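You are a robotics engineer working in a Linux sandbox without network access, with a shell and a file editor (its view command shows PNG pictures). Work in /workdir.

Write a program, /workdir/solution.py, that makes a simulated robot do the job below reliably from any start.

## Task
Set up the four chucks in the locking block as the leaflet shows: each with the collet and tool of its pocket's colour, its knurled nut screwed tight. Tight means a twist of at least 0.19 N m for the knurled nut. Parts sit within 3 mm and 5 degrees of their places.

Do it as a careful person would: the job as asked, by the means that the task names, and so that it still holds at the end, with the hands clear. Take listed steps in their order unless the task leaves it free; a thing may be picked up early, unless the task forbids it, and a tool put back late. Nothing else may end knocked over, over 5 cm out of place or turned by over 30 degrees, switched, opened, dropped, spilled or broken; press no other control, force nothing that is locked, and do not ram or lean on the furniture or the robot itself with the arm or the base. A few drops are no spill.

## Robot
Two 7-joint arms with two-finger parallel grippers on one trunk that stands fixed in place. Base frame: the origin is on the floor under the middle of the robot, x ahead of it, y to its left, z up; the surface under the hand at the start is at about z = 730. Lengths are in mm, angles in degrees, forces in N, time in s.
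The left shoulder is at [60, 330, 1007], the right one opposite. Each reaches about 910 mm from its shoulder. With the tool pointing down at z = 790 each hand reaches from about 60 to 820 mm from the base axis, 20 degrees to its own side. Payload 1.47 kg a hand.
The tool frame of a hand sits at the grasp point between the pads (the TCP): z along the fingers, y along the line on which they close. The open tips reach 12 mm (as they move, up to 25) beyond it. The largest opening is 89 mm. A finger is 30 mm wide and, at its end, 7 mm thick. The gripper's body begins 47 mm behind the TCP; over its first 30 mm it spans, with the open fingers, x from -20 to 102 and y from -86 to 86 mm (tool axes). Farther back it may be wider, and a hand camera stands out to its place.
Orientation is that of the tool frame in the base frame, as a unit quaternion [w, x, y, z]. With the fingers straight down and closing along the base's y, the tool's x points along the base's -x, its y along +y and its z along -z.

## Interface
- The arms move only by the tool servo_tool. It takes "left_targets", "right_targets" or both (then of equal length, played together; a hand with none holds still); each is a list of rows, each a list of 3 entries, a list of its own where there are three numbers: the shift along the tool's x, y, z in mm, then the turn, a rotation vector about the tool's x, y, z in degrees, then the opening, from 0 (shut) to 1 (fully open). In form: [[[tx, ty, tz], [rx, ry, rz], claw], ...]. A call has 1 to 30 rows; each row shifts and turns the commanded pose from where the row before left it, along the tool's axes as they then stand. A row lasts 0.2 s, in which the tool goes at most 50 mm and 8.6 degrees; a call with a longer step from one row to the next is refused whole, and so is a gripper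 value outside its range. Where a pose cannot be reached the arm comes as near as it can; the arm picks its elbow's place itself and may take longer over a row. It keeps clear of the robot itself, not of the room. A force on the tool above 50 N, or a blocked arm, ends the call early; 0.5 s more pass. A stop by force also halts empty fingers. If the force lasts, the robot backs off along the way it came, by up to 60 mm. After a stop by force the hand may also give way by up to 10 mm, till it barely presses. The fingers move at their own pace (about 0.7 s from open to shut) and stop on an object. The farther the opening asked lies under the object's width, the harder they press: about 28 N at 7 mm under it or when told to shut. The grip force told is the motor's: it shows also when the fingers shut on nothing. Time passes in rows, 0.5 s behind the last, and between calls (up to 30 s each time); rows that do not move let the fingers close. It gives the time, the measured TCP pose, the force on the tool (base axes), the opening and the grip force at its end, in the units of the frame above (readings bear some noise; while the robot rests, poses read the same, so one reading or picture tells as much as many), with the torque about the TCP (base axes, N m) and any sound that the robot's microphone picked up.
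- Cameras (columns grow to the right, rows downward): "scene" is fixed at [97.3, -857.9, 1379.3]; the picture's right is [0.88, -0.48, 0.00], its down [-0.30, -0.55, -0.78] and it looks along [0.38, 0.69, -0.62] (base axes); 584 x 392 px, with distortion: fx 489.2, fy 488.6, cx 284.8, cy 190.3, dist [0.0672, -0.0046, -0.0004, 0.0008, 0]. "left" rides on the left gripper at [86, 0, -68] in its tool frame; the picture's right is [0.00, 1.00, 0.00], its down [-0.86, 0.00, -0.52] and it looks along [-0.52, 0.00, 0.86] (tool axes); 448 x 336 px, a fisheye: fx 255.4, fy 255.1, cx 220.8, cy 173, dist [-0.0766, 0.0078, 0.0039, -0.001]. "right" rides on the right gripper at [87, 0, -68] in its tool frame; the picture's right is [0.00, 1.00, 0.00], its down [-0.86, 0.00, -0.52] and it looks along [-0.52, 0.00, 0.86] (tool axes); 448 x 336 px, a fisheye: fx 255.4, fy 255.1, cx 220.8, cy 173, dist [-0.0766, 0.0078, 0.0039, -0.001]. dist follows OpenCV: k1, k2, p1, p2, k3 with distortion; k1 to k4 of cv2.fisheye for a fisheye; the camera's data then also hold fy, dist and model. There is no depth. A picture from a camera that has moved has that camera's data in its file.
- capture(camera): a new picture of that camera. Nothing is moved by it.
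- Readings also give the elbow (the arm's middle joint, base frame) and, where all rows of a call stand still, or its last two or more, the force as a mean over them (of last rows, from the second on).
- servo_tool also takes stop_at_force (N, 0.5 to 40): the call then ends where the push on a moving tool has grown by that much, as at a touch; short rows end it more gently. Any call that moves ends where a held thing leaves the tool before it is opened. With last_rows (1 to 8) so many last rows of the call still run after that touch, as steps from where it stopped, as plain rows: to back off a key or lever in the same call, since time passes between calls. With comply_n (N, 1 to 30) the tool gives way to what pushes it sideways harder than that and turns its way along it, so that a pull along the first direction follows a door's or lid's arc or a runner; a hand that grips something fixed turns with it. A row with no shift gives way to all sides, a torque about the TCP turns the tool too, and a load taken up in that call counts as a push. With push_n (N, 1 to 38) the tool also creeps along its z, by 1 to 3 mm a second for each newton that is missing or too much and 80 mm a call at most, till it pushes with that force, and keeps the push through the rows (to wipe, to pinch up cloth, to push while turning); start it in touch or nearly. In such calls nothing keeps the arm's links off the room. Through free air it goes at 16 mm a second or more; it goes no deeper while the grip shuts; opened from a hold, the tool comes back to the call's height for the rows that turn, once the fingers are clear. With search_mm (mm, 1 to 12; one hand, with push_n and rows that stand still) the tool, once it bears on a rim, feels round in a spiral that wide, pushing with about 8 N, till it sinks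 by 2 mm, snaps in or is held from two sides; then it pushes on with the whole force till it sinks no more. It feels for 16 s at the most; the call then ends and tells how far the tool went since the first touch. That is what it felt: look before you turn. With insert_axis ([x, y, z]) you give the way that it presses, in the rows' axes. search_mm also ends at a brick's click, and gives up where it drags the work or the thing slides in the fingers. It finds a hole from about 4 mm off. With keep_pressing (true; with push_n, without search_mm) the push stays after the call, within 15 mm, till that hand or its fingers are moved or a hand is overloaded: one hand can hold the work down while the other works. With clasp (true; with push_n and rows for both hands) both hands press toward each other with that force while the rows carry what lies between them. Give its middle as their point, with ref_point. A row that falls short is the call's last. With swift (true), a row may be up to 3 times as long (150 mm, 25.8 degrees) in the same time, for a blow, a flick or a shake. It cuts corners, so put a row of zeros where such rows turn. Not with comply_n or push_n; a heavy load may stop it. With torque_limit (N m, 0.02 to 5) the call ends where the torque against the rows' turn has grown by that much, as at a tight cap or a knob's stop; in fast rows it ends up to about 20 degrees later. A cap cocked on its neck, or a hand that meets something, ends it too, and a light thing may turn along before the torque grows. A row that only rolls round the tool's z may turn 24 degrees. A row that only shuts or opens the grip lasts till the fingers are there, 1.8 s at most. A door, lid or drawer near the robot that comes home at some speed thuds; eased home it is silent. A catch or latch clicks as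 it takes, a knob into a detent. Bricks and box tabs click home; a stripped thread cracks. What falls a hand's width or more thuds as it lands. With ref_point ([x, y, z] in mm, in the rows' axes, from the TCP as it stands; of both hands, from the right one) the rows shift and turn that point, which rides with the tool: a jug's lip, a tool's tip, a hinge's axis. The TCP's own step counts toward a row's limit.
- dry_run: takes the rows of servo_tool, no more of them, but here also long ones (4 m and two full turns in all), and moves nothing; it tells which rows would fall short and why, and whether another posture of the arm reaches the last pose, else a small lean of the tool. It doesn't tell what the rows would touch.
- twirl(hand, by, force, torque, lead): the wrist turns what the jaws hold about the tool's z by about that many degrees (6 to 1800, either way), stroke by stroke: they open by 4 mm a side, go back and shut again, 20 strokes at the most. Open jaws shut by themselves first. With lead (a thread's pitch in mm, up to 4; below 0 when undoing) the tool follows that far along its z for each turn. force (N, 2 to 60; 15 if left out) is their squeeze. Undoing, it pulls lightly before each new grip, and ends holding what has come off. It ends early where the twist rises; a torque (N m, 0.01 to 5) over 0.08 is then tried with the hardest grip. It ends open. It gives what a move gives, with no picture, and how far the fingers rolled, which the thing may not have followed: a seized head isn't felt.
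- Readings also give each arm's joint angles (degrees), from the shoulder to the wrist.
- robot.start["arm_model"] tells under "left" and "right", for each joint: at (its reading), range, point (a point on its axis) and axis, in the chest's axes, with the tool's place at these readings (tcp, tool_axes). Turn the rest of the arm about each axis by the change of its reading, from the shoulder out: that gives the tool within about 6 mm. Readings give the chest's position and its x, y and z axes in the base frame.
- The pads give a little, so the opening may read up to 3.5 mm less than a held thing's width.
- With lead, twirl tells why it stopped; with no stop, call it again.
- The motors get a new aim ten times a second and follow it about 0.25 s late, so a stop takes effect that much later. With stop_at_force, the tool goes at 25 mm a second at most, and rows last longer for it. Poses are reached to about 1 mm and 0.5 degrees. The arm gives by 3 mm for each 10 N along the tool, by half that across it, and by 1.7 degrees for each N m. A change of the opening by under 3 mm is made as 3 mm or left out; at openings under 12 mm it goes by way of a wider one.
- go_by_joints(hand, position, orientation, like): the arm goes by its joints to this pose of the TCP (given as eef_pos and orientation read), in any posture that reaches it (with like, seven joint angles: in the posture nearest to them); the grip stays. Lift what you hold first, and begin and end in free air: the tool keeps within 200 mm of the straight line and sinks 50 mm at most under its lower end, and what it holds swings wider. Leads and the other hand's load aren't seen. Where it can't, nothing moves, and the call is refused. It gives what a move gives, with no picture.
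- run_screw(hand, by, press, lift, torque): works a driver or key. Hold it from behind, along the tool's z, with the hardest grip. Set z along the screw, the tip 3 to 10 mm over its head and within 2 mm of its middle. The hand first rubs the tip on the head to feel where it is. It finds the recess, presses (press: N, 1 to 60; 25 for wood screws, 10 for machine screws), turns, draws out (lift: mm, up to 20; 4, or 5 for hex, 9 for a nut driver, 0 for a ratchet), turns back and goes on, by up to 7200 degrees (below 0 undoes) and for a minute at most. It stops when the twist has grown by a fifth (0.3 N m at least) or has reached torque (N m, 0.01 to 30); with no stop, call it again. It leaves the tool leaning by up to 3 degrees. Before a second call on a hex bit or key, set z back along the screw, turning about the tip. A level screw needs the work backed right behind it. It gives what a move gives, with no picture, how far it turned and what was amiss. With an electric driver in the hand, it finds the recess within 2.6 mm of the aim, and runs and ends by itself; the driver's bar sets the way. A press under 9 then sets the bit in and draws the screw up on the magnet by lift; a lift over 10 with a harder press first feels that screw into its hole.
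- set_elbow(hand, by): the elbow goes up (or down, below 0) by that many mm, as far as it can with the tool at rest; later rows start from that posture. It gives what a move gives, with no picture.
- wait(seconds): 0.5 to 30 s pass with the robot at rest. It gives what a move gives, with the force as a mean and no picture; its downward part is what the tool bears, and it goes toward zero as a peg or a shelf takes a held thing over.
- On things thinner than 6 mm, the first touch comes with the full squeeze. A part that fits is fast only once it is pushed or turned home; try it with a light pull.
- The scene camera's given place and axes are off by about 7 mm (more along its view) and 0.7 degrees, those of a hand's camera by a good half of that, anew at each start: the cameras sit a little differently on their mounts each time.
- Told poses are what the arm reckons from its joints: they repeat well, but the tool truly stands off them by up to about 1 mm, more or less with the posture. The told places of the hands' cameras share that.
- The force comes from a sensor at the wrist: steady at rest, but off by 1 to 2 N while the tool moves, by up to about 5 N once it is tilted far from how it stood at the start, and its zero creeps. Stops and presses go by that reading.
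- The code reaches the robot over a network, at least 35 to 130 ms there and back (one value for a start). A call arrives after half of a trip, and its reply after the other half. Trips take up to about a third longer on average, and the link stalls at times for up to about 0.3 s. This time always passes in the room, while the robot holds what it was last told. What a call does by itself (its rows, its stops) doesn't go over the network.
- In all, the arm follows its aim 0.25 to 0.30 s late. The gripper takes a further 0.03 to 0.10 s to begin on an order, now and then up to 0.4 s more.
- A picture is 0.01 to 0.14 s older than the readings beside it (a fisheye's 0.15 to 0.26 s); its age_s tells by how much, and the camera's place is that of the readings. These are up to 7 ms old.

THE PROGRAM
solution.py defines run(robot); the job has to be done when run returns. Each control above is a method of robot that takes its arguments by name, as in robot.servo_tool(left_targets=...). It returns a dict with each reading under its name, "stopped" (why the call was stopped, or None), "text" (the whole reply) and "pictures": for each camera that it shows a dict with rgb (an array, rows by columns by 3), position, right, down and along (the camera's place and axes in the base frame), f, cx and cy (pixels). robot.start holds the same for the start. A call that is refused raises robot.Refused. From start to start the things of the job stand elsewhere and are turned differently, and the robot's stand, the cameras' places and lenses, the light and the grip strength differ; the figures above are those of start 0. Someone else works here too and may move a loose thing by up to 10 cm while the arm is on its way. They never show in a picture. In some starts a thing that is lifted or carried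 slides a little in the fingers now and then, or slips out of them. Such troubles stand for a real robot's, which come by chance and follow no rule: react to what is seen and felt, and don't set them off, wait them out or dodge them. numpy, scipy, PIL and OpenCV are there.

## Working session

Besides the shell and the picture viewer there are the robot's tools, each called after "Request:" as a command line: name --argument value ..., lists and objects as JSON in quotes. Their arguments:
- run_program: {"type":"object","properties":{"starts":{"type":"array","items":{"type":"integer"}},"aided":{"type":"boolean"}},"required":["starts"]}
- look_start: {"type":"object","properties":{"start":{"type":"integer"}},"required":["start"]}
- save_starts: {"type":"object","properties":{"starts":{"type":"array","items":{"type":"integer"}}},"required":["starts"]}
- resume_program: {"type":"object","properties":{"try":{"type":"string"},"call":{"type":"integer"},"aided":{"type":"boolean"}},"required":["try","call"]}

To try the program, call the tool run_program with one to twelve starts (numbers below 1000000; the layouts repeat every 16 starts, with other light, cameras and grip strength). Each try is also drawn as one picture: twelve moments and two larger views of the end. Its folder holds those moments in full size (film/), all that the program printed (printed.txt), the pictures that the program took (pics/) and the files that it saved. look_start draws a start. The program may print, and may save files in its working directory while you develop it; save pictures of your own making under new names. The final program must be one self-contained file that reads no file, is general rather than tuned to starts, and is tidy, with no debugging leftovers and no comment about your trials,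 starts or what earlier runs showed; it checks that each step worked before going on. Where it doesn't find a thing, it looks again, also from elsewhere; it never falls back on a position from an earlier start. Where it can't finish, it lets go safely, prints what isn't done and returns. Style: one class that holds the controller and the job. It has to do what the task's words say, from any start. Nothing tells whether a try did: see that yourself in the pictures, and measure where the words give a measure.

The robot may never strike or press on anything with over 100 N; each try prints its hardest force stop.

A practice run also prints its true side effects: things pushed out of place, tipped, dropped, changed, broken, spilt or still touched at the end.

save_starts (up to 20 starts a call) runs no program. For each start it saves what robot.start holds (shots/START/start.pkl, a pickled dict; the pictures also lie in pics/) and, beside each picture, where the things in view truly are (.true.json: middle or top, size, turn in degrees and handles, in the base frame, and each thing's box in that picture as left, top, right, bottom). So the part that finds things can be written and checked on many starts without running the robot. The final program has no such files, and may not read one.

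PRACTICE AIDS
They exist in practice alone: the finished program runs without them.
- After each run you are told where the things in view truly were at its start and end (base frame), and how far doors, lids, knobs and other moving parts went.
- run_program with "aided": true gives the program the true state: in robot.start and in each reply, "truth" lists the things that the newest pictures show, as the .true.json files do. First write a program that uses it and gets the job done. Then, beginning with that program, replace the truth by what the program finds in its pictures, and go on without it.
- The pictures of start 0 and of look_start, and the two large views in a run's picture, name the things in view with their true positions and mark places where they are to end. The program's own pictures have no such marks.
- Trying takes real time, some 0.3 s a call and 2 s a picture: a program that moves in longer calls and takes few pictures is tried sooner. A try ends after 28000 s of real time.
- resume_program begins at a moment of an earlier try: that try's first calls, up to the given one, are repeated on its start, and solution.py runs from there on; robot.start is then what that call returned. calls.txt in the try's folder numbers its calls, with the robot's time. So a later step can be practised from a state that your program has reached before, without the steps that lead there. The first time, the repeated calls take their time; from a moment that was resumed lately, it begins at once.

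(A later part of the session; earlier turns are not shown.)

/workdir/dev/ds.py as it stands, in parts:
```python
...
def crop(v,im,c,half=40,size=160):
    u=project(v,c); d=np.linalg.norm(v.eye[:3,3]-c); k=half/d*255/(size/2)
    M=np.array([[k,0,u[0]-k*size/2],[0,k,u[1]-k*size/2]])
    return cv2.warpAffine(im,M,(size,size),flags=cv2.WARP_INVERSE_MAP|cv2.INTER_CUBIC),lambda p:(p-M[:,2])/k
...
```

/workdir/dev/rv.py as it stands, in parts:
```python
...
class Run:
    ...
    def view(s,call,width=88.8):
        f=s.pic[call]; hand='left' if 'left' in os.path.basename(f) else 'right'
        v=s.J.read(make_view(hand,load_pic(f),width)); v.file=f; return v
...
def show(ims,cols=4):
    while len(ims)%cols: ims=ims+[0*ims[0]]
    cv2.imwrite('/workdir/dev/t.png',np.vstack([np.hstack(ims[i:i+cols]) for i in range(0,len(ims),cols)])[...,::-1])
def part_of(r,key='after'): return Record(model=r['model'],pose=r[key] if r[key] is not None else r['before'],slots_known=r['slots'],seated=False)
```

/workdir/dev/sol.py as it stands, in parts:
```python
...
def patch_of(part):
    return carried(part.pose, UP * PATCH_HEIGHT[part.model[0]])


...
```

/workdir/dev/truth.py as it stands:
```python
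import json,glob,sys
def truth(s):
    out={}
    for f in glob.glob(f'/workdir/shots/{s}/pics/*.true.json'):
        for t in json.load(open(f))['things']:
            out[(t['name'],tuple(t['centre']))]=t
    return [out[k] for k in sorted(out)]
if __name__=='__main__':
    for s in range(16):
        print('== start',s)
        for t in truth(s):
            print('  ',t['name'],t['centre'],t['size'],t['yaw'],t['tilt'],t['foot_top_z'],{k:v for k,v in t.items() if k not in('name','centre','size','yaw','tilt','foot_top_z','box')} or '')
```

```bash
cd /workdir/src; cat s6_job.py
```

```text
    # ------------------------------------------------------------------------------------------ planning

    def reach_costs(self, hand, ground, goals):
        """For many tool poses: what it costs the arm to be there and to rise from there, infinite if it can't."""
        joints, reached = self.postures(hand, goals)
        reached &= self.arm_room(hand, ground, joints)[1] > 0
        if reached.any():
            reached[reached] = self.postures(hand, raised(goals[reached], 110), joints[reached])[1]
        return np.where(reached, strain(joints), np.inf)

    def taking_costs(self, ground, grasps, width):
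        """For many grasps: what it costs to have the hand there, and the opening to come with."""
        askew, cost = np.abs(grasps[:, 2, 1]), np.full(len(grasps), np.inf)
        able = (askew < 0.3) & (grasps[:, 2, 2] < -0.35)
        if able.any():
            room = hand_room(ground, grasps[able], (width, width + 9))
            cost[able] = np.where(room > (1 if width > 15 else -0.5), 3 * np.maximum(2 - room, 0), np.inf)
        if np.isinf(cost).all():
            return cost, None
        roomy = hand_room(ground, grasps, (width + 20,)) > 2
        crowded = room_over(ground.wide, grasps, finger_points(round(width + 9))) < 4
        return cost + 4 * ~roomy + 4 * crowded + 20 * askew + 12 * (1 + grasps[:, 2, 2]), width + np.where(roomy, 20, 9)

    def misgivings(self, hand, grasps):
        """For many grasps: a cost for being like one that has failed."""
        cost = np.zeros(len(grasps))
        for failed in self.failures:
            near = np.linalg.norm((grasps - failed.grasp)[:, :3, 3], axis=1) < 30
            cost += near * (12 * (turn_angles(grasps, failed.grasp) < 35) + 4 * (hand == failed.hand))
        return cost

    def plan(self, part, seats, most_slant=105):
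        """The best way to take a part to one of some seats, or None."""
        ground, reach, best = terrain(self.leaflet, self.others(part)), {}, Record(cost=np.inf)
        # The turns about the part's axis begin with the one at which the fingers close along a level line.
        turns = turns_about_z(0 if is_standing(part) else np.degrees(np.arctan2(part.pose[2, 1], part.pose[2, 0])))
        apart = np.subtract.outer(np.arange(24), np.arange(24))

        def reaching(key, goals):
            if key not in reach:
                reach[key] = self.reach_costs(key[0], ground, goals)
            return reach[key]

        for base, slant, frame in grips(part.model):
            if base >= best.cost or abs(slant) > most_slant:
                continue
            grasps = part.pose @ turns @ frame
            taking, openings = self.taking_costs(ground, grasps, grip_width(part.model))
            for hand, (k, seat) in product(SIDES, enumerate(seats)) if np.isfinite(taking).any() else ():
                cost = base + taking + reaching((hand, slant), grasps) + self.misgivings(hand, grasps)
                cost += 3 * (hand in self.parked)
                if cost.min() + seat.cost >= best.cost:
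                    continue
                places = seat.pose @ turns @ frame
                giving = letting_go(ground, part.model, seat, places)[0]
                if np.isfinite(giving).any():
                    cost = cost[:, None] + giving + reaching((hand, slant, k), places)
                    cost += np.where(apart % 12 * seat.keyed, np.inf, np.abs((apart + 12) % 24 - 12) / 8)
                    i, j = np.unravel_index(cost.argmin(), cost.shape)
                    if cost[i, j] < best.cost:
                        best = Record(cost=cost[i, j], hand=hand, part=part, seat=seat, grasp=grasps[i],
                                      opening=openings[i], slant=slant)
        return best if np.isfinite(best.cost) else None

    def placing(self, seats):
        """The best of some seats for the held part as it now lies in the fingers, with its pose there, or None."""
        load, ground, best = self.load, self.ground(), Record(cost=np.inf)
        for seat in seats:
            goals = seat.pose @ turns_about_z()[::12 if seat.keyed else 1]
            places = goals @ inverse(load.hold)
            cost, drop = letting_go(ground, load.part.model, seat, places, slack=3.0)
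            cost += self.reach_costs(load.hand, ground, places) + turn_angles(places, self.tool(load.hand)) / 120
            if cost.min() < best.cost:
                best = Record(cost=cost.min(), seat=seat, goal=goals[cost.argmin()], drop=drop[cost.argmin()])
        return best if np.isfinite(best.cost) else None

    def final_seats(self, part):
        """The places in the block that are ready for a part."""
        kind, colour = part.model
        return [Record(pose=pose((x, y, KINDS[kind].seat)), pocket=k, final=True, keyed=kind == 'chuck', cost=0.0)
                for k, (x, y) in enumerate(POCKETS)
                if len(self.stacks[k]) == list(KINDS).index(kind) and colour in (None, k)]

    def spare_seats(self, part, lying=False):
        """Free places where a part can be stood upright, or be laid on its side, to be taken anew."""
        kind, ground = part.model[0], terrain(self.leaflet, self.others(part))
        if kind == 'chuck' and not lying:
            spots = [(x, y, STAND_TOP - 48.4, STAND_TOP) for x, y in STAND_HOLES]
            spots += [(x, y, KINDS['chuck'].seat + 5, BLOCK_TOP + 5) for x, y in POCKETS]
        elif kind == 'tool' and not lying:
            spots = [(*RACK_HOLES[part.model[1]], 0, RACK[4])]
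        else:
            spots = [(x, y, 0, 0) for x, y in product((-100, -135), (80, 0, -80, -160, -240, -320))]
        height = ground.wide if spots[0][3] else ground.far
        frames = [pose(spot[:3]) for spot in np.array(spots, float)
                  if height[map_cells(spot)] <= spot[3] + 1 and np.linalg.norm(spot[:3] - part.pose[:3, 3]) > 20]
        if lying:
            radius = max(r for r, _, _ in OUTLINES[part.model])
            frames = [raised(frame, radius) @ turned('z', yaw) @ turned('y', 90) @ pose(-UP * length_of(part.model) / 2)
                      for frame in frames[::2] for yaw in range(0, 360, 90)]
        return [Record(pose=frame, pocket=None, final=False, keyed=False, cost=abs(frame[1, 3]) / 100)
                for frame in frames]

    def plan_for(self, part):
        """The best next move for a part: to its seat or to a spare place, or that of a part in its way."""
        finals = self.final_seats(part)
        direct = self.plan(part, finals, {'chuck': 60, 'nut': 15}.get(part.model[0], 105))
        if direct and (direct.cost < 45 or part.model[0] == 'tool'):
            return direct
        spares = self.spare_seats(part)
        while move := self.plan(part, spares):
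            kept, part.pose = part.pose, move.seat.pose
            onward = self.plan(part, finals, 15)
            part.pose = kept
            if onward:
                return direct if direct and direct.cost < move.cost + 15 else move
            spares = [seat for seat in spares if seat is not move.seat]
        if direct is None and part.pose[2, 2] < -0.3:
            return self.plan(part, self.spare_seats(part, lying=True))
        return direct or self.plan_clearing(part)

    def plan_clearing(self, part):
        """A move that takes a loose neighbour out of the way of a part, or None."""
        for other in sorted(self.others(part), key=lambda other: np.linalg.norm(patch_of(other) - patch_of(part))):
            if not other.seated and np.linalg.norm(patch_of(other) - patch_of(part)) < 90:
                spares = [seat for seat in self.spare_seats(other)
                          if np.linalg.norm(seat.pose[:3, 3] - patch_of(part)) > 100]
                if move := self.plan(other, spares):
                    return move
        return None

    # ------------------------------------------------------------------------------------------ taking

    def track(self, part, hand):
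        """Put a part's pose right by a look from where the hand is, and give the change; raises if it isn't there."""
        view = self.read(self.snap(hand))
        stage(view, self.others(part))
        slack = (2, 2, 0.2, 0, 0, 2) if is_standing(part) else (1.5, 1.5, 1, 2, 2, 2)
        fit, share = polish(part, [view], slack, reaches=(6, 4, 3, 2))
        score, sight = support(fit, [view])
        self.log('track', part, fit, share, score, sight)
        if share < PRESENT_SHARE:
            raise RuntimeError('the %s is no longer where it was' % name_of(part))
        change, part.pose = fit.pose @ inverse(part.pose), fit.pose
        return change

    def take(self, move):
        """Pick a part up, and check that it is in the fingers."""
        hand, part, grasp = move.hand, move.part, move.grasp
        width, ground = grip_width(part.model), self.ground()
        above = max(18 - hand_room(ground, grasp[None], (width,))[0], 20)
        self.travel(hand, raised(grasp, max(above, top_of(part) + 40 - grasp[2, 3])))
        self.set_fingers(hand, move.opening)
        grasp = self.track(part, hand) @ grasp
        self.line_up(hand, raised(grasp, self.tool(hand)[2, 3] - grasp[2, 3]), 0.8)
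        touched = self.lower(hand, grasp, 4.0, 5.0)
        grasp = self.track(part, hand) @ grasp
        if touched and self.tool(hand)[2, 3] > grasp[2, 3] + 3:
            raise RuntimeError('the fingers met something over the %s' % name_of(part))
        if not touched:
            self.line_up(hand, grasp, 0.8)
        self.set_fingers(hand, 0.0)
        self.log('shut', part)
        if not -4 < self.width(hand) - width < 3:
            self.set_fingers(hand, move.opening)
            raise RuntimeError('the fingers did not close on the %s' % name_of(part))
        self.load = Record(hand=hand, part=part, hold=squared(inverse(self.tool(hand)) @ part.pose),
                           aslant=not is_standing(part))
        rise = 12 - room_over(self.ground().wide, part.pose[None], skin_of(part.model, 4.0))[0]
        # A part that is taken from the side may swing down as it rises.
        rise += KINDS[part.model[0]].pivot * (1 - abs(part.pose[2, 2]))
        self.require_free(self.glide(hand, raised(self.tool(hand), max(rise, 25)), 10.0))
        self.check_load()

    def holds_load(self):
        return self.width(self.load.hand) > grip_width(self.load.part.model) - 4

    def check_load(self):
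        """Put the pose of the held part right by a new view, and give that view; raises if the part is gone."""
        load = self.load
        view = self.read(self.snap(load.hand))
        if not self.holds_load():
            raise RuntimeError('the %s has left the fingers' % name_of(load.part))
        stage(view, self.others(load.part))
        load.part.pose = view.tool @ load.hold
        fit, *shares = fit_in_hand(load.part, view)
        if load.aslant or part_gap(fit, load.part) > 3:
            fit = with_slots(fit, [view])
        self.log('hold', load.part, fit, *shares)
        load.part.pose, load.hold = fit.pose, inverse(view.tool) @ fit.pose
        return view

    # ------------------------------------------------------------------------------------------ placing

    def seat_shift(self, seat, view):
        """By how much a view shows a seat to lie off where the arm reckons it to be."""
        if seat.final and self.stacks[seat.pocket]:
            base = self.stacks[seat.pocket][:2][-1]
            stage(view, self.others(base))
            return (polish(base, [view], (1, 1, 0, 0, 0, 0), reaches=(3, 2, 1.5))[0].pose - base.pose)[:3, 3]
        stage(view, self.parts)
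        contour = fixture_contour()
        rows, columns, _ = pixels_in_sight(view, contour[:, :3])
        shown = view.depth[rows, columns] > np.linalg.norm(contour[:, :3] - view.eye[:3, 3], axis=1) - 8
        near = np.linalg.norm((contour[:, :3] - seat.pose[:3, 3])[:, :2], axis=1) < 100
        points, *edges = matched_edges(view, contour[shown & near], 3)
        shift = least_squares(lambda shift: np.append(edge_misses(view, points + (*shift, 0), *edges), shift),
                              np.zeros(2), loss='cauchy', f_scale=0.6).x
        return np.append(shift, 0)

    def hover(self, seats):
        """Carry the held part over the best of some seats; gives the placing, put right by a look from there."""
        load = self.load
        for _ in range(3):
            place, before = self.placing(seats), moved(load.part, load.hold)
            if place is None:
                raise RuntimeError('the hand cannot place the %s as it holds it' % name_of(load.part))
            place.above = 12 - room_over(self.ground().wide, place.goal[None], skin_of(load.part.model, 4.0))[0]
            self.travel(load.hand, raised(place.goal, place.above) @ inverse(load.hold))
            view = self.check_load()
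            if part_gap(before, moved(load.part, load.hold)) < 4:
                shift = self.seat_shift(place.seat, view)
                self.log('shift', load.part, shift)
                place.goal = pose(shift) @ place.goal
                return place
        raise RuntimeError('the %s keeps sliding in the fingers' % name_of(load.part))

    def insert(self, place):
        """Lower the held part into its seat, trying round about where it catches; gives how far short it stays."""
        load = self.load
        hand, kind = load.hand, KINDS[load.part.model[0]]

        def tool_at(goal, height):
            return raised(goal, height) @ inverse(load.hold)

        def shortfall():
            return (self.tool(hand) @ load.hold - place.goal)[2, 3]

        mouth = kind.mouth if place.seat.final else place.above - 9
        self.line_up(hand, tool_at(place.goal, place.above), 0.8)
        if self.lower(hand, tool_at(place.goal, mouth), kind.push, 4.0):
            return shortfall()
        across = unit(self.tool(hand)[:3, 1] * (1, 1, 0))
        tries = TURNED_TRIES if place.seat.keyed else SHIFTED_TRIES
        for x, y, turn in tries if place.seat.final or mouth > 15 else tries[:1]:
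            goal = pose(x * np.cross(across, -UP) + y * across) @ place.goal @ turned('z', turn)
            if shortfall() < mouth - 1:
                self.require_free(self.glide(hand, raised(self.tool(hand), mouth - shortfall())))
            self.line_up(hand, tool_at(goal, mouth))
            touched = self.lower(hand, tool_at(goal, place.drop or -3), kind.push, 1.5)
            self.call('wait', seconds=0.5)
            self.log('down', load.part, (x, y, turn), touched, shortfall())
            if shortfall() > self.leeway(place, kind.home) and not (x or y or turn):
                self.check_load()
            if shortfall() < self.leeway(place, kind.home) or not self.holds_load():
                break
        return shortfall()

    @staticmethod
    def leeway(place, limit):
        """How far short of a seat a part may stay."""
        return max(limit if place.seat.final else min(limit, place.above - 20), place.drop + 2)

    def put(self, seats):
        """Bring the held part to one of some seats and let it go there; gives that seat."""
        hand, part = self.load.hand, self.load.part
        for _ in range(3):
            place = self.hover(seats)
            if self.insert(place) < self.leeway(place, KINDS[part.model[0]].caught) and self.holds_load():
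                self.let_go()
                part.pose = place.goal
                return place.seat
            self.require_free(self.glide(hand, raised(place.goal, place.above) @ inverse(self.load.hold), 10.0))
            self.check_load()
        raise RuntimeError('the %s does not go into its place' % name_of(part))

    def let_go(self):
        hand, part = self.load.hand, self.load.part
        part.pose, self.load = self.tool(hand) @ self.load.hold, None
        self.set_fingers(hand, grip_width(part.model) + 9)

    def withdraw(self, hand):
        """Raise a hand till it is clear of all under it."""
        rise = 15 - hand_room(self.ground(), self.tool(hand)[None], (0, self.width(hand)))[0]
        if rise > 0:
            self.require_free(self.glide(hand, raised(self.tool(hand), max(rise, 30)), 10.0))

    def sits_right(self, part, hand):
        """Whether a look from where the hand is shows a part at the place and height where it should be."""
        view = self.read(self.snap(hand))
        stage(view, self.others(part))
        fit, share = polish(part, [view], (0.4, 0.4, 3, 1, 1, 1), reaches=(6, 4, 3, 2))
        score, sight = support(fit, [view])
        self.log('check', part, fit, share, score, sight)
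        return part_gap(fit, part) < 3.2 and share > PRESENT_SHARE

    def stack_up(self, part, seat):
        part.pose, part.seated = seat.pose, True
        self.stacks[seat.pocket].append(part)

    def tighten(self, pocket):
        """Screw a nut down till its twist is reached, and see that it has gone down."""
        nut, ground = self.stacks[pocket][-1], self.ground()
        goals = pose((*POCKETS[pocket], TWIRL_HEIGHTS[0])) @ turns_about_z() @ turned('y', 180)
        costs = {hand: self.reach_costs(hand, ground, goals) + self.misgivings(hand, goals) + 5 * (hand in self.parked)
                 + turn_angles(goals, self.tool(hand)) / 60 for hand in SIDES}
        hand = min(costs, key=lambda hand: costs[hand].min())
        goal = goals[costs[hand].argmin()]
        self.failures.append(Record(hand=hand, grasp=goal))
        self.travel(hand, raised(goal, 80))
        self.set_fingers(hand, grip_width(nut.model) + 16)
        shift = pose(self.seat_shift(Record(final=True, pocket=pocket), self.read(self.snap(hand))))
        goal = shift @ goal
        self.line_up(hand, raised(goal, 80), 0.8)
        if self.lower(hand, goal, 5.0, 5.0):
            raise RuntimeError('the fingers met something over the nut')
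        for height in TWIRL_HEIGHTS:
            self.line_up(hand, raised(goal, height - goal[2, 3]))
            reply = self.call('twirl', hand=hand, by=360 * (height - TWIRL_FLOOR) / THREAD_LEAD, force=20,
                              torque=NUT_TWIST, lead=THREAD_LEAD)
            self.log('twirl', nut, reply['stopped'], reply.get('fingers rolled'), self.tool(hand)[2, 3])
            self.opening[hand] = self.width(hand)
            if reply['stopped']:
                break
        nut.pose = shift @ pose((*POCKETS[pocket], KINDS['nut'].seat - NUT_TRAVEL))
        self.withdraw(hand)
        self.tight[pocket] = self.sits_right(nut, hand) and 'rose to the torque' in str(reply['stopped'])

    # ------------------------------------------------------------------------------------------ the job

    def search(self, point=None):
        """Look for the missing parts: first round a point where one was lost, then over the whole table."""
        views = []
        if point is not None:
            views = self.close_views(np.append(point[:2], 50), 4)
            self.review(views)
        for turn, hand in product((0, 90, -90), sorted(SIDES, key=lambda hand: hand in self.parked)):
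            if self.missing():
                views += [self.read(view) for view in self.table_views(hand, turn)]
                self.review(views)

    def inspect(self, part):
        """A part as it is seen from close by: the same with its pose put right, one found there anew, or None."""
        point = patch_of(part)
        views = self.close_views(point, 2, target=part)
        if is_standing(part) and self.confirm(part, views):
            return part
        for count in (4, 6):
            views = self.close_views(point, count, views, part)
            self.review(views, point)
            near = [other for other in self.parts if other.model == part.model and other.sure and not other.seated
                    and np.linalg.norm(patch_of(other) - point) < 25]
            if near or part.model in self.missing():
                break
        return near[0] if near else None

    def advance(self, part):
        """Make one move that brings a part nearer to its seat."""
        part = self.inspect(part)
        if part is None:
            return
        for seat in self.final_seats(part):
            if part_gap(part, moved(part, seat.pose)) < 2.2:
                return self.stack_up(part, seat)
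        move = self.plan_for(part)
        if move is None:
            raise RuntimeError('no hand can take the %s' % name_of(part))
        self.log('plan', move.part, move)
        self.failures.append(move)
        self.take(move)
        seat = self.put(self.final_seats(move.part) if move.seat.final else [move.seat])
        self.withdraw(move.hand)
        if not seat.final or self.sits_right(move.part, move.hand):
            self.failures.pop()
            if seat.final:
                self.stack_up(move.part, seat)

    def put_aside(self):
        """Free the hand of its load: stand it in a spare place, or else lower it onto a free spot of the board."""
        hand, part = self.load.hand, self.load.part
        try:
            self.put(self.spare_seats(part))
        except (RuntimeError, self.robot.Refused):
            if not self.holds_load():
                return
            for seat in self.spare_seats(part, lying=True)[::4]:
                goal = pose(seat.pose[:3, 3] - (self.tool(hand) @ self.load.hold)[:3, 3]) @ self.tool(hand)
                if self.overhead(hand, goal, 0):
                    self.travel(hand, raised(goal, 100))
                    break
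            self.lower(hand, raised(self.tool(hand), -300), 5.0, 5.0)
            self.let_go()

    def recover(self):
        """After a move that failed: get the hands free and clear, and look for what has left them."""
        lost = self.load
        if lost and self.holds_load():
            self.put_aside()
        self.load, point = None, lost and self.tool(lost.hand)[:3, 3]
        for hand in SIDES:
            self.withdraw(hand)
        if lost:
            self.parts = self.others(lost.part)
        if self.jolted and self.leaflet is not None:
            for hand in SIDES:
                self.calibrate(hand, self.site_views(hand), 0.01)
            self.jolted = False
        if lost:
            self.search(point)

    def attempt(self, step, *arguments):
        """Take a step, and recover from what goes wrong in it; tells whether nothing did."""
        for action in (lambda: step(*arguments), self.recover, self.recover):
            try:
                action()
                return action != self.recover
            except (RuntimeError, self.robot.Refused) as trouble:
                print('Trouble:', trouble)
        return False

    def fit_all(self, kind):
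        """Seat the four parts of one kind."""
        troubles, sought = [], []
        for _ in range(16):
            if self.missing() and sought.count(self.missing()) < 2:
                sought.append(self.missing())
                self.attempt(self.search)
            ready = [part for part in self.parts if part.model[0] == kind and not part.seated and self.final_seats(part)]
            if not ready:
                return
            part = min(ready, key=lambda part: (sum(np.linalg.norm(patch_of(part) - spot) < 25 for spot in troubles),
                                                not is_standing(part), self.nearer_hand(patch_of(part)) in self.parked))
            spot = patch_of(part)
            if not self.attempt(self.advance, part):
                troubles.append(spot)

    def tighten_all(self):
        for _, pocket in product(range(3), range(len(POCKETS))):
            if len(self.stacks[pocket]) == len(KINDS) and not self.tight[pocket]:
                self.attempt(self.tighten, pocket)

    def report(self):
        """Print what isn't done."""
        for colour, stack, tight in zip(COLOURS, self.stacks, self.tight):
            if len(stack) < len(KINDS):
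                print('Not done: the %s pocket lacks its %s.' % (colour, ', '.join(list(KINDS)[len(stack):])))
            elif not tight:
                print('Not done: the nut in the %s pocket is not known to be tight.' % colour)
        if all(self.tight):
            print('All four chucks are set up and their nuts are tight.')

    def run(self):
        if self.attempt(self.survey):
            for kind in KINDS:
                self.checkpoint(kind)
                self.fit_all(kind)
            self.checkpoint('tighten')
            self.tighten_all()
        for hand in SIDES:
            if hand not in self.parked:
                self.attempt(self.park, hand)
        self.report()


def run(robot):
    ChuckSetter(robot).run()
```

```bash
cd /workdir; cat dev/rv.py dev/ed.py dev/odd.py dev/xp.sh; ls runs | tail -30
```

```text
# views of a run: rv.Run(dir).view(call)
from ds import *
import os
class Run:
    def __init__(s,d,ck='end'):
        s.d=d=d if d.startswith('/') else '/workdir/runs/'+d
        s.J=ChuckSetter.__new__(ChuckSetter); vars(s.J).update(pickle.load(open(f'{d}/ck_{ck}.pkl','rb')))
        s.rec=pickle.load(open(f'{d}/rec.pkl','rb')) if os.path.exists(f'{d}/rec.pkl') else []
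        caps=[int(l.split()[0]) for l in open(f'{d}/calls.txt') if l.strip().endswith('capture')]
        pics=[f for f in sorted(glob.glob(f'{d}/pics/*.png'),key=lambda f:int(os.path.basename(f).split('_')[0])) if not os.path.basename(f).startswith('000_')]
        s.pic=dict(zip(caps[::-1],pics[::-1]))
    def view(s,call,width=88.8):
        f=s.pic[call]; hand='left' if 'left' in os.path.basename(f) else 'right'
        v=s.J.read(make_view(hand,load_pic(f),width)); v.file=f; return v
def draw(v,parts,c,half=40,size=420,fix=True,im=None):
    im,T=crop(v,v.rgb if im is None else im,c,half,size); im=np.ascontiguousarray(im)
    stage(v,parts)
    for k,p in enumerate(parts):
        for u in T(project(v,contour_of(p,v)[:,:3])): cv2.circle(im,tuple((u*4).round().astype(int)),4,(0,255,255) if k else (255,0,255),-1,cv2.LINE_AA,2)
    if fix:
        for u in T(project(v,fixture_contour()[:,:3])): cv2.circle(im,tuple((u*4).round().astype(int)),4,(255,128,0),-1,cv2.LINE_AA,2)
    return im
def show(ims,cols=4):
    while len(ims)%cols: ims=ims+[0*ims[0]]
    cv2.imwrite('/workdir/dev/t.png',np.vstack([np.hstack(ims[i:i+cols]) for i in range(0,len(ims),cols)])[...,::-1])
def part_of(r,key='after'): return Record(model=r['model'],pose=r[key] if r[key] is not None else r['before'],slots_known=r['slots'],seated=False)
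import os
os.chdir('/workdir/src')
def sub(f,a,b):
    s=open(f).read(); assert s.count(a)==1,(f,a[:60],s.count(a)); open(f,'w').write(s.replace(a,b))
def between(f,a,b,new):
    s=open(f).read(); assert s.count(a)==1,(f,a[:60],s.count(a)); i=s.index(a); j=s.index(b,i+1) if b else len(s); open(f,'w').write(s[:i]+new+s[j:])
# odd.py run... : the unusual lines of the logs
import sys,re,numpy as np
def vec(s,k):
    m=re.search(k+r' \[([^\]]*)\]',s); return np.array(m.group(1).split(),float) if m else np.zeros(3)
for d in sys.argv[1:]:
    print('=====',d); last=None; plan=None
    for l in open(f'/workdir/runs/{d}/log.txt'):
        l=re.sub(r'\[ +','[',re.sub(' +',' ',l.rstrip())); w=l.split()
        if not w or l.startswith('==') or l.startswith('site') or 'STOP twirl' in l: continue
        tag=w[2] if l.startswith('#') else ''
        odd=True
        def tl():
            m=re.search(r'tilt ([\d.]+)/(\d+)',l); return abs(float(m.group(1))-float(m.group(2))) if m else 0
        if tag=='plan': plan=l; odd=float(re.search(r'cost (\d+)',l).group(1))>22 or 'False' in l
        elif tag in('shut',): odd=False
        elif tag=='cross': odd='True' in l
        elif tag=='swept': V=[np.array(x.split(','),float) for x in re.findall(r'\[([^\]]*)\]',l)]; odd=np.abs(V[0]).max()>2.5 or np.abs(V[1][[1,3,4,5,6]]).max()>30
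        elif tag=='shift': odd=np.abs(vec(l,':')).max()>1
        elif tag=='down': odd='(0, 0, 0)' not in l or float(w[-1])>2 or float(w[-1])<-2
        elif tag=='twirl': odd='rose' in l and float(w[-2])>200 or 'None' in l and float(w[-2])<900
        elif tag in('found','seen','track'): odd=np.abs(vec(l,'err')).max()>(2.5 if tag=='found' else 2.3) or tl()>4 or float(w[-3])<0.36 or np.abs(vec(l,'mv')).max()>1.5
        elif tag=='check': odd=np.abs(vec(l,'mv')).max()>1.5 or float(w[-3])<0.36
        elif tag=='hold': odd=np.abs(vec(l,'err')).max()>2.3 or tl()>2.5 or float(w[-2])-float(w[-1])>0.18 or float(w[-1])<0.35
        if odd and l!=last: print(l[:175]); last=l
#!/bin/bash
# xp.sh file.py : experiment with the Dev class; file defines exp(J)
cd /workdir/src && ./make.sh && cat /workdir/dev/sol.py dev_tail.py /workdir/dev/$1 > /workdir/solution.py && echo "Dev.run = exp" >> /workdir/solution.py
012_start3
012_start4
013_start0
013_start10
013_start11
013_start12
013_start13
013_start14
013_start15
013_start5
013_start6
013_start7
013_start8
013_start9
014_start0
015_start0
016_start0
017_start0
017_start1
017_start2
017_start3
018_start1
018_start11
018_start2
018_start3
019_start0
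020_start11
020_start12
020_start7
020_start8
```

```bash
cd /workdir; grep -n "chuck" runs/020_start8/log.txt | cut -c1-170 | sed -n 1,110p
```

```text
22:#65 t116 found chuck: [-75. 165.  21.] err [-0.6 -0.  -0.3] tilt 74.6/74 spin -67.6 0.59 2243 2647
23:#65 t116 found chuck: [179. 488.   8.] err [ 0.9 -0.4 -1. ] tilt 73.9/74 spin 29.4 0.63 944 2505
24:#65 t116 found chuck: [-19. 397.  46.] err [ 0.4 -0.3 -0.2] tilt 0.0/0 spin 11.4 0.61 861 1602
29:#65 t116 found chuck: [-85.  48.  46.] err [-0.2 -0.7 -0.2] tilt 0.0/0 spin 18.1 0.69 779 1607
39:== checkpoint chuck call 65 cpu 52
45:#73 t159 seen chuck: [-19. 396.  46.] err [-0.2  0.   0.8] tilt 0.0/0 spin 2.2 0.68 1077 1729
46:#73 t159 plan chuck: at [-19.3 396.3  46.2] tilt 0 left cost 4 slant 0 open 52 -> [  0.  112.5   6. ] True
48:#77 t165 track chuck: mv [-0.2  0.2 -0. ] rot [-0.  -0.  -0.6] err [-0.4 -0.2  0.8] tilt 0.0/0 spin 0.6 0.57 1115 1729
49:#80 t169 track chuck: mv [ 0.3 -0.   0. ] rot [ 0.   0.  -0.3] err [-0.1 -0.1  0.8] tilt 0.0/0 spin 0.8 0.56 901 2027
50:#82 t172 shut chuck: w 30.8 g 28
51:#85 t174 hold chuck: mv [0.8 0.4 0.7] rot [-0.3  0.  -0.1] err [-1.3  0.2  0.6] tilt 0.2/0 spin 0.9 0.66 0.31
53:#90 t180 hold chuck: mv [ 0.   0.1 -0. ] rot [-0.1  0.   0.1] err [-0.6 -0.7  1. ] tilt 0.2/0 spin 0.0 0.64 0.62
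54:#90 t180 shift chuck: [ 0.  -0.4  0. ]
55:#100 t194 down chuck: (0, 0, 0) False -0.5
56:#104 t198 check chuck: mv [-0.  -0.   0.4] rot [0.1 0.1 0.2] err [-0.5 -0.1  0.4] tilt 0.1/0 spin -0.1 0.66 862 1504
60:#113 t208 seen chuck: [-85.  48.  46.] err [-0.6 -0.1  0.9] tilt 0.0/0 spin 1.1 0.67 787 1675
61:#113 t208 plan chuck: at [-85.2  48.2  46.3] tilt 0 left cost 5 slant 0 open 52 -> [ 0.  37.5  6. ] True
63:#117 t214 track chuck: mv [-0.  -0.1  0.1] rot [-0.   0.   0.2] err [-0.6 -0.   0.8] tilt 0.0/0 spin 0.2 0.62 896 1729
64:#120 t218 track chuck: mv [0.1 0.1 0. ] rot [ 0.   0.  -0.1] err [-0.5 -0.2  0.8] tilt 0.0/0 spin 0.3 0.61 1012 1929
65:#121 t219 shut chuck: w 31.9 g 28
66:#124 t222 hold chuck: mv [0.3 0.1 0.2] rot [ 0.3 -0.  -0. ] err [-1.1  0.5 -0.1] tilt 0.3/0 spin 0.4 0.65 0.48
68:#129 t227 hold chuck: mv [ 0.2 -0.   0.1] rot [ 0.2  0.  -0. ] err [-1.4  0.5 -0. ] tilt 0.3/0 spin 0.0 0.60 0.49
69:#129 t227 shift chuck: [-0.4 -0.2  0. ]
70:#132 t235 down chuck: (0, 0, 0) False -0.5
71:#136 t239 check chuck: mv [-0.1 -0.3  0. ] rot [-0.1  0.3 -0.2] err [-0.7 -0.7  0.8] tilt 0.3/0 spin 0.2 0.58 708 1522
77:#151 t258 found chuck: [-75. 165.  21.] err [-0.8  0.4  0.6] tilt 73.8/74 spin -67.2 0.58 2204 2644
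78:#151 t258 plan chuck: at [-75.2 164.8  21.1] tilt 74 left cost 30 slant 30 open 41 -> [   0.  -112.5    6. ] True
80:#157 t271 track chuck: mv [ 0.3  0.5 -1.1] rot [0.6 1.4 0.2] err [-1.4 -0.6  0.9] tilt 72.5/74 spin -63.8 0.46 508 1167
81:#161 t276 track chuck: mv [-0.4  0.1  0.6] rot [-0.7 -1.7 -0. ] err [-1.5  0.2  1.1] tilt 74.1/74 spin -63.8 0.37 457 1114
82:#163 t278 shut chuck: w 31.9 g 28
83:#166 t282 hold chuck: mv [17.3  0.3  4.7] rot [  3.8  43.8 -29.2] err [-1.2  1.6  0.1] tilt 29.3/29 spin -8.4 0.57 0.15
85:#171 t289 hold chuck: mv [ 0.3  0.  -0.1] rot [ -34.    -0.2 -127.8] err [ 0.3  1.2 -0.1] tilt 0.4/1 spin -47.7 0.62 0.50
86:#171 t289 shift chuck: [-0.5  0.5  0. ]
87:#184 t314 down chuck: (0, 0, 0) True 22.0
88:#186 t315 hold chuck: mv [ 0.5 -0.3 -0. ] rot [ -5.6  -0.1 -20.7] err [-0.1  8.7  1. ] tilt 2.3/15 spin -27.1 0.33 0.22
89:#193 t326 down chuck: (0, 0, 3) False 21.8
90:#200 t336 down chuck: (0, 0, -3) False 21.8
91:#207 t347 down chuck: (0, 0, 6) False 21.8
92:#214 t357 down chuck: (0, 0, -6) False 21.8
93:#221 t367 down chuck: (0, 0, 9) False 18.1
94:#228 t377 down chuck: (0, 0, -9) False 17.9
95:#231 t379 hold chuck: mv [-5.4  0.2  2.8] rot [ -24.9   -2.  -162.7] err [0.9 0.5 0.1] tilt 13.2/14 spin -43.2 0.47 0.20
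98:#237 t391 hold chuck: mv [-2.3 -0.1  0.2] rot [  0.1  -4.  -41.8] err [-0.4  0.6  0.4] tilt 4.6/5 spin -0.1 0.69 0.26
100:#242 t397 hold chuck: mv [ 0. -0.  0.] rot [   6.4    2.1 -179.6] err [-0.4  0.1  0.7] tilt 0.2/0 spin -1.1 0.70 0.68
101:#242 t397 shift chuck: [0.6 0.7 0. ]
102:#256 t423 down chuck: (0, 0, 0) False 47.8
103:#258 t424 hold chuck: mv [0.1 0.3 0.1] rot [   4.5    1.  -135.6] err [-0.2  0.5  0.8] tilt 3.0/4 spin -45.2 0.50 0.50
104:#263 t437 down chuck: (0, 0, 3) False -2.3
105:#267 t440 check chuck: mv [-0.3  0.3 -6.3] rot [ 0.1  0.3 -0.2] err [-0.8 -0.7  1.1] tilt 0.3/0 spin -47.7 0.51 302 1530
111:#276 t455 seen chuck: [   2. -111.   58.] err [ 0.  -1.3 -0.2] tilt 0.2/0 spin -47.3 0.60 424 1498
112:#276 t455 plan chuck: at [   1.6 -111.3   58.3] tilt 0 right cost 5 slant 0 open 52 -> [  0.  -37.5   6. ] True
114:#280 t461 track chuck: mv [-0.1 -0.1 -0. ] rot [ 0.  -0.   0.7] err [-0.1 -1.3 -0.2] tilt 0.2/0 spin -66.9 0.58 703 1530
115:#283 t465 track chuck: mv [ 0.1  0.2 -0.1] rot [ 0.  -0.   0.2] err [ 0.1 -1.4 -0.1] tilt 0.2/0 spin -67.1 0.56 1016 1652
116:#284 t466 shut chuck: w 31.6 g 28
117:#287 t469 hold chuck: mv [ 0.2 -0.1  0.2] rot [-0.1 -0.  -0. ] err [-0.5 -1.4 -0.4] tilt 0.4/0 spin -67.1 0.56 0.36
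119:#292 t476 hold chuck: mv [ 0.2 -0.   0.1] rot [ 0.1 -0.   0.1] err [-0.7 -1.  -0.3] tilt 0.5/1 spin -67.2 0.59 0.49
120:#292 t476 shift chuck: [ 0.8 -0.1  0. ]
121:#296 t485 down chuck: (0, 0, 0) True 5.9
122:#298 t486 hold chuck: mv [0.1 0.  0. ] rot [-0. -0.  0.] err [-0.2 -1.3 -0.2] tilt 0.1/0 spin -67.0 0.51 0.49
123:#304 t493 down chuck: (0, 0, 3) True 5.8
124:#308 t498 down chuck: (0, 0, -3) True 5.9
125:#316 t506 down chuck: (0, 0, 6) True 5.7
126:#324 t515 down chuck: (0, 0, -6) True 6.1
127:#329 t521 down chuck: (0, 0, 9) True 6.1
128:#334 t528 down chuck: (0, 0, -9) True 5.9
129:#338 t531 check chuck: mv [-0.3  0.5 -6.8] rot [0.2 0.3 0. ] err [ 0.5 -1.1  0.6] tilt 0.4/0 spin -52.1 0.56 660 1530
133:#347 t540 seen chuck: [  0. -38.  58.] err [-0.1 -1.4 -0.4] tilt 0.2/0 spin -51.9 0.66 430 1422
134:#347 t540 plan chuck: at [  0.3 -38.5  58.1] tilt 0 right cost 5 slant 0 open 52 -> [  0.  -37.5   6. ] True
136:#351 t546 track chuck: mv [-0.1  0.  -0. ] rot [-0.   0.   0.2] err [-0.2 -1.5 -0.4] tilt 0.2/0 spin -68.4 0.58 714 1530
137:#354 t550 track chuck: mv [-0.3  0.1 -0.1] rot [-0.  0.  0.] err [-0.5 -1.8 -0.2] tilt 0.2/0 spin -68.4 0.57 870 1652
138:#355 t552 shut chuck: w 31.6 g 28
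139:#358 t555 hold chuck: mv [ 2.  -0.2 -0.4] rot [  -1.7    0.9 -131.1] err [-0.2 -0.5  0.7] tilt 1.6/2 spin 63.7 0.59 0.25
141:#363 t561 hold chuck: mv [0. 0. 0.] rot [-0. -0.  0.] err [-0.3 -0.5  0.4] tilt 0.1/0 spin 63.8 0.69 0.68
142:#363 t561 shift chuck: [1.  0.2 0. ]
143:#370 t572 down chuck: (0, 0, 0) True 6.2
144:#372 t573 hold chuck: mv [0. 0. 0.] rot [ 0. -0.  0.] err [-0.4 -1.2  0.1] tilt 0.2/0 spin 63.2 0.64 0.62
145:#377 t579 down chuck: (0, 0, 3) True 6.4
146:#383 t586 down chuck: (0, 0, -3) True 6.4
147:#387 t591 down chuck: (0, 0, 6) True 6.5
148:#392 t597 down chuck: (0, 0, -6) True 6.5
149:#396 t602 down chuck: (0, 0, 9) True 6.5
150:#401 t608 down chuck: (0, 0, -9) True 6.6
151:#405 t612 check chuck: mv [-0.9 -0.  -6.8] rot [ 0.3  0.4 -0.1] err [-0.5  0.1  0.7] tilt 0.5/0 spin 74.1 0.52 286 1565
155:#414 t622 seen chuck: [  1. -39.  58.] err [-0.7 -0.9 -0.7] tilt 0.2/0 spin 74.3 0.66 268 1515
156:#414 t622 plan chuck: at [  0.7 -39.   57.7] tilt 0 left cost 6 slant 0 open 52 -> [   0.  -112.5    6. ] True
161:#421 t635 track chuck: mv [-1.1  0.1 -0. ] rot [-0.  -0.  -0.5] err [-1.4  0.4  0.3] tilt 0.2/0 spin 77.8 0.57 564 1530
162:#425 t640 track chuck: mv [ 0.2 -0.1 -0.1] rot [0. 0. 0.] err [-1.2  0.3  0.4] tilt 0.2/0 spin 77.7 0.57 846 1652
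163:#426 t642 shut chuck: w 31.9 g 28
164:#429 t645 hold chuck: mv [1.4 0.3 0.2] rot [ 0.1  1.1 -0.2] err [-0.3  0.4  0.8] tilt 0.5/0 spin 77.8 0.56 0.31
166:#434 t650 hold chuck: mv [ 0.  0. -0.] rot [-0.  0.  0.] err [-0.3  0.6  0.1] tilt 0.2/1 spin 78.0 0.60 0.59
167:#434 t650 shift chuck: [0.5 0.7 0. ]
168:#437 t658 down chuck: (0, 0, 0) True 5.5
169:#439 t659 hold chuck: mv [-0.  -0.1 -0.1] rot [0.1 0.  0. ] err [-0.7  0.7  0.5] tilt 0.3/0 spin 78.5 0.53 0.52
170:#447 t668 down chuck: (0, 0, 3) True 5.6
171:#455 t676 down chuck: (0, 0, -3) True 5.5
172:#460 t682 down chuck: (0, 0, 6) True 5.5
173:#465 t689 down chuck: (0, 0, -6) True 5.5
174:#470 t695 down chuck: (0, 0, 9) True 5.3
175:#478 t704 down chuck: (0, 0, -9) True 5.3
176:#482 t707 check chuck: mv [-0.6  0.3 -5.6] rot [ 0.3  0.7 -0.1] err [-0.1  0.2  0.4] tilt 0.8/0 spin 88.2 0.56 242 1565
182:#490 t720 seen chuck: [   0. -112.   58.] err [-0.  -0.6 -0.3] tilt 0.1/0 spin 88.5 0.62 347 1498
183:#490 t720 plan chuck: at [   0.4 -111.6   58.2] tilt 0 left cost 8 slant 0 open 52 -> [   0.  -112.5    6. ] True
187:#496 t732 track chuck: mv [-0.7  0.6  0. ] rot [ 0.   0.  -0.3] err [-0.7  0.4  0.7] tilt 0.1/0 spin 74.1 0.59 201 1530
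188:#500 t737 track chuck: mv [ 0.1 -0.3 -0. ] rot [ 0.   0.  -0.4] err [-0.3  0.5  0.7] tilt 0.1/0 spin 74.5 0.59 603 1652
189:#502 t739 shut chuck: w 31.9 g 28
190:#505 t742 hold chuck: mv [1.6 0.3 0.2] rot [ -0.6   2.3 -49. ] err [-0.7 -0.4  1. ] tilt 2.2/2 spin -56.6 0.63 0.25
192:#510 t748 hold chuck: mv [ 0.  -0.1  0. ] rot [ 0.1 -0.  -0. ] err [-1.4  0.7  0.8] tilt 0.1/0 spin -56.7 0.76 0.78
193:#510 t748 shift chuck: [0.2 0.7 0. ]
194:#514 t757 down chuck: (0, 0, 0) True 5.7
195:#516 t758 hold chuck: mv [-0.  0. -0.] rot [-0.1  0.   0. ] err [-1.1 -0.   0.7] tilt 0.1/0 spin -56.2 0.63 0.63
```

```bash
cd /workdir; cat dev/ds.py; ls dev | tr '\n' ' '; du -sh runs; df -h /workdir | tail -1
```

```text
# offline access to saved pictures
import sys,glob,json,pickle,re,numpy as np
sys.path.insert(0,'/workdir/dev')
from cam import load_pic
from truth import truth
import sol
from sol import *
np.set_printoptions(suppress=True,linewidth=200,precision=2)
def rundir(s): return f'/workdir/runs/012_start{s}' if s in (1,2,3,4) else f'/workdir/runs/013_start{s}'
def start(s): return pickle.load(open(f'/workdir/shots/{s}/start.pkl','rb'))
CAL=pickle.load(open('/workdir/dev/cal16.pkl','rb'))
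CAMT=np.eye(4); CAMT[:3,:3]=np.array([[0,1,0],[-0.857,0,-0.5155],[-0.5155,0,0.857]]).T; CAMT[:3,3]=[86.6,0,-68.5]
def site(s):
    v=CAL[s]; return pose([v[0],v[1],v[2]-54.4],[0,0,v[3]])
def views(s):
    v=CAL[s]; out=[]
    for h,hand in enumerate(('left','right')):
        for f in sorted(glob.glob(rundir(s)+f'/pics/*_{hand}.png')):
            w=make_view(hand,load_pic(f),0 if s in (1,2,3,4) and '000_' not in f else 88.8)
            c=v[9+6*h:15+6*h]; w.eye=inverse(site(s))@w.mount@pose(c[:3],c[3:])
            w.clear=clear_pixels(w,inverse(site(s))@w.mount@inverse(CAMT),3); w.file=f
            out.append(w)
    return out
TOOLN={'twist drill':0,'reamer':1,'edge finder':2,'spot drill':3}
def model_of(n):
    if n=='collet chuck': return ('chuck',None)
    if n=='knurled nut': return ('nut',None)
    if n in TOOLN: return ('tool',TOOLN[n])
    if n.endswith(' collet'): return ('collet',COLOURS.index(n.split()[0]))
def true_parts(s,S=None):
    out=[]; S=site(s) if S is None else S
    for t in truth(s):
        m=model_of(t['name'])
        if m is None: continue
        T=inverse(S)@pose(np.array(t['centre'])-UP*length_of(m)/2,[0,0,t['yaw']+90])
        out.append(Record(model=m,pose=T,tilt=t['tilt'],centre=carried(inverse(S),t['centre']),t=t))
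    return out
PAL=np.array([[255,0,0],[255,220,0],[0,200,0],[0,0,255],[0,0,0],[150,150,170],[70,110,150],[200,170,120],[255,255,255],[190,190,200],[120,100,80],[255,0,255]],np.uint8)
def raw_views(s):
    return [make_view(hand,load_pic(f),0 if s in (1,2,3,4) and '000_' not in f else 88.8) for hand in ('left','right') for f in sorted(glob.glob(rundir(s)+f'/pics/*_{hand}.png'))]
def setter(s): return ChuckSetter(Record(start=start(s)))
def compare(J,T,tag=''):
    used=set(); out=[]
    for t in T:
        c=[(np.linalg.norm(centre_of(p)-t.centre),i) for i,p in enumerate(J.parts) if p.model==t.model]
        if not c or min(c)[0]>25: out.append(f'{tag} MISSED {t.model} {t.centre.round()} tilt {t.tilt}'); continue
        i=min(c)[1]; used.add(i); p=J.parts[i]
        out.append((t,p,centre_of(p)-t.centre,angle_between(p.pose[:3,2],UP)))
    for i,p in enumerate(J.parts):
        if i not in used: out.append(f'{tag} EXTRA {p.model} {centre_of(p).round()} {getattr(p,"score",0)}')
    return out
def loaded(s):
    J=setter(s); J.site,J.camera_error,J.leaflet,J.parts=pickle.load(open(f'/workdir/dev/det{s}.pkl','rb'))
    V=[J.read(v) for v in raw_views(s)]
    return J,V
def crop(v,im,c,half=40,size=160):
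    u=project(v,c); d=np.linalg.norm(v.eye[:3,3]-c); k=half/d*255/(size/2)
    M=np.array([[k,0,u[0]-k*size/2],[0,k,u[1]-k*size/2]])
    return cv2.warpAffine(im,M,(size,size),flags=cv2.WARP_INVERSE_MAP|cv2.INTER_CUBIC),lambda p:(p-M[:,2])/k
def centre_of(part): return carried(part.pose, UP * length_of(part.model) / 2)
ChuckSetter.log=lambda *a:None
__pycache__ c1.py c2.py c3.py cal0.pkl cal16.pkl cam.py det0.pkl det1.pkl det10.pkl det11.pkl det12.pkl det13.pkl det14.pkl det15.pkl det2.pkl det3.pkl det4.pkl det5.pkl det6.pkl det7.pkl det8.pkl det9.pkl ds.py e1.py e2.py e3.py e4.py e5.py e6.py e7.py e8.py e9.py ed.py fit.py k1.py kin.py m1.py m2.py mk.sh mont.py o0.txt o1.txt odd.py rv.py shape.py sheet0.png sheet1.png sheet2.png sheet3.png sol.py t.png t1.py t2.png t2.py t3.py t3b.py t4.py t5.py t6.py t7.py t8.py t9.py tints.pkl truth.py w1.py w2.py w3.py x1.py x2.py xlib.py xp.sh 704M	runs
/dev/vda        252G  2.2G   80G   3% /
```

```bash
cd /workdir/dev; cat > s1.py <<'E'
from rv import *
R=Run('020_start8')
caps=sorted(R.pic)
ims=[]
for r in R.rec:
    if r['model'][0]=='chuck' and r['tag']=='seen' and r['pic'][0] in (276,347,414,490,113,73):
        k=caps.index(r['pic'][0])
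        for c in caps[k-1:k+1]:
            v=R.view(c); p=part_of(r)
            im,T=crop(v,v.rgb,patch_of(p),45,380); ims.append(np.ascontiguousarray(im))
show(ims,4)
E
OMP_NUM_THREADS=1 python s1.py
```

```text
(no output)
```

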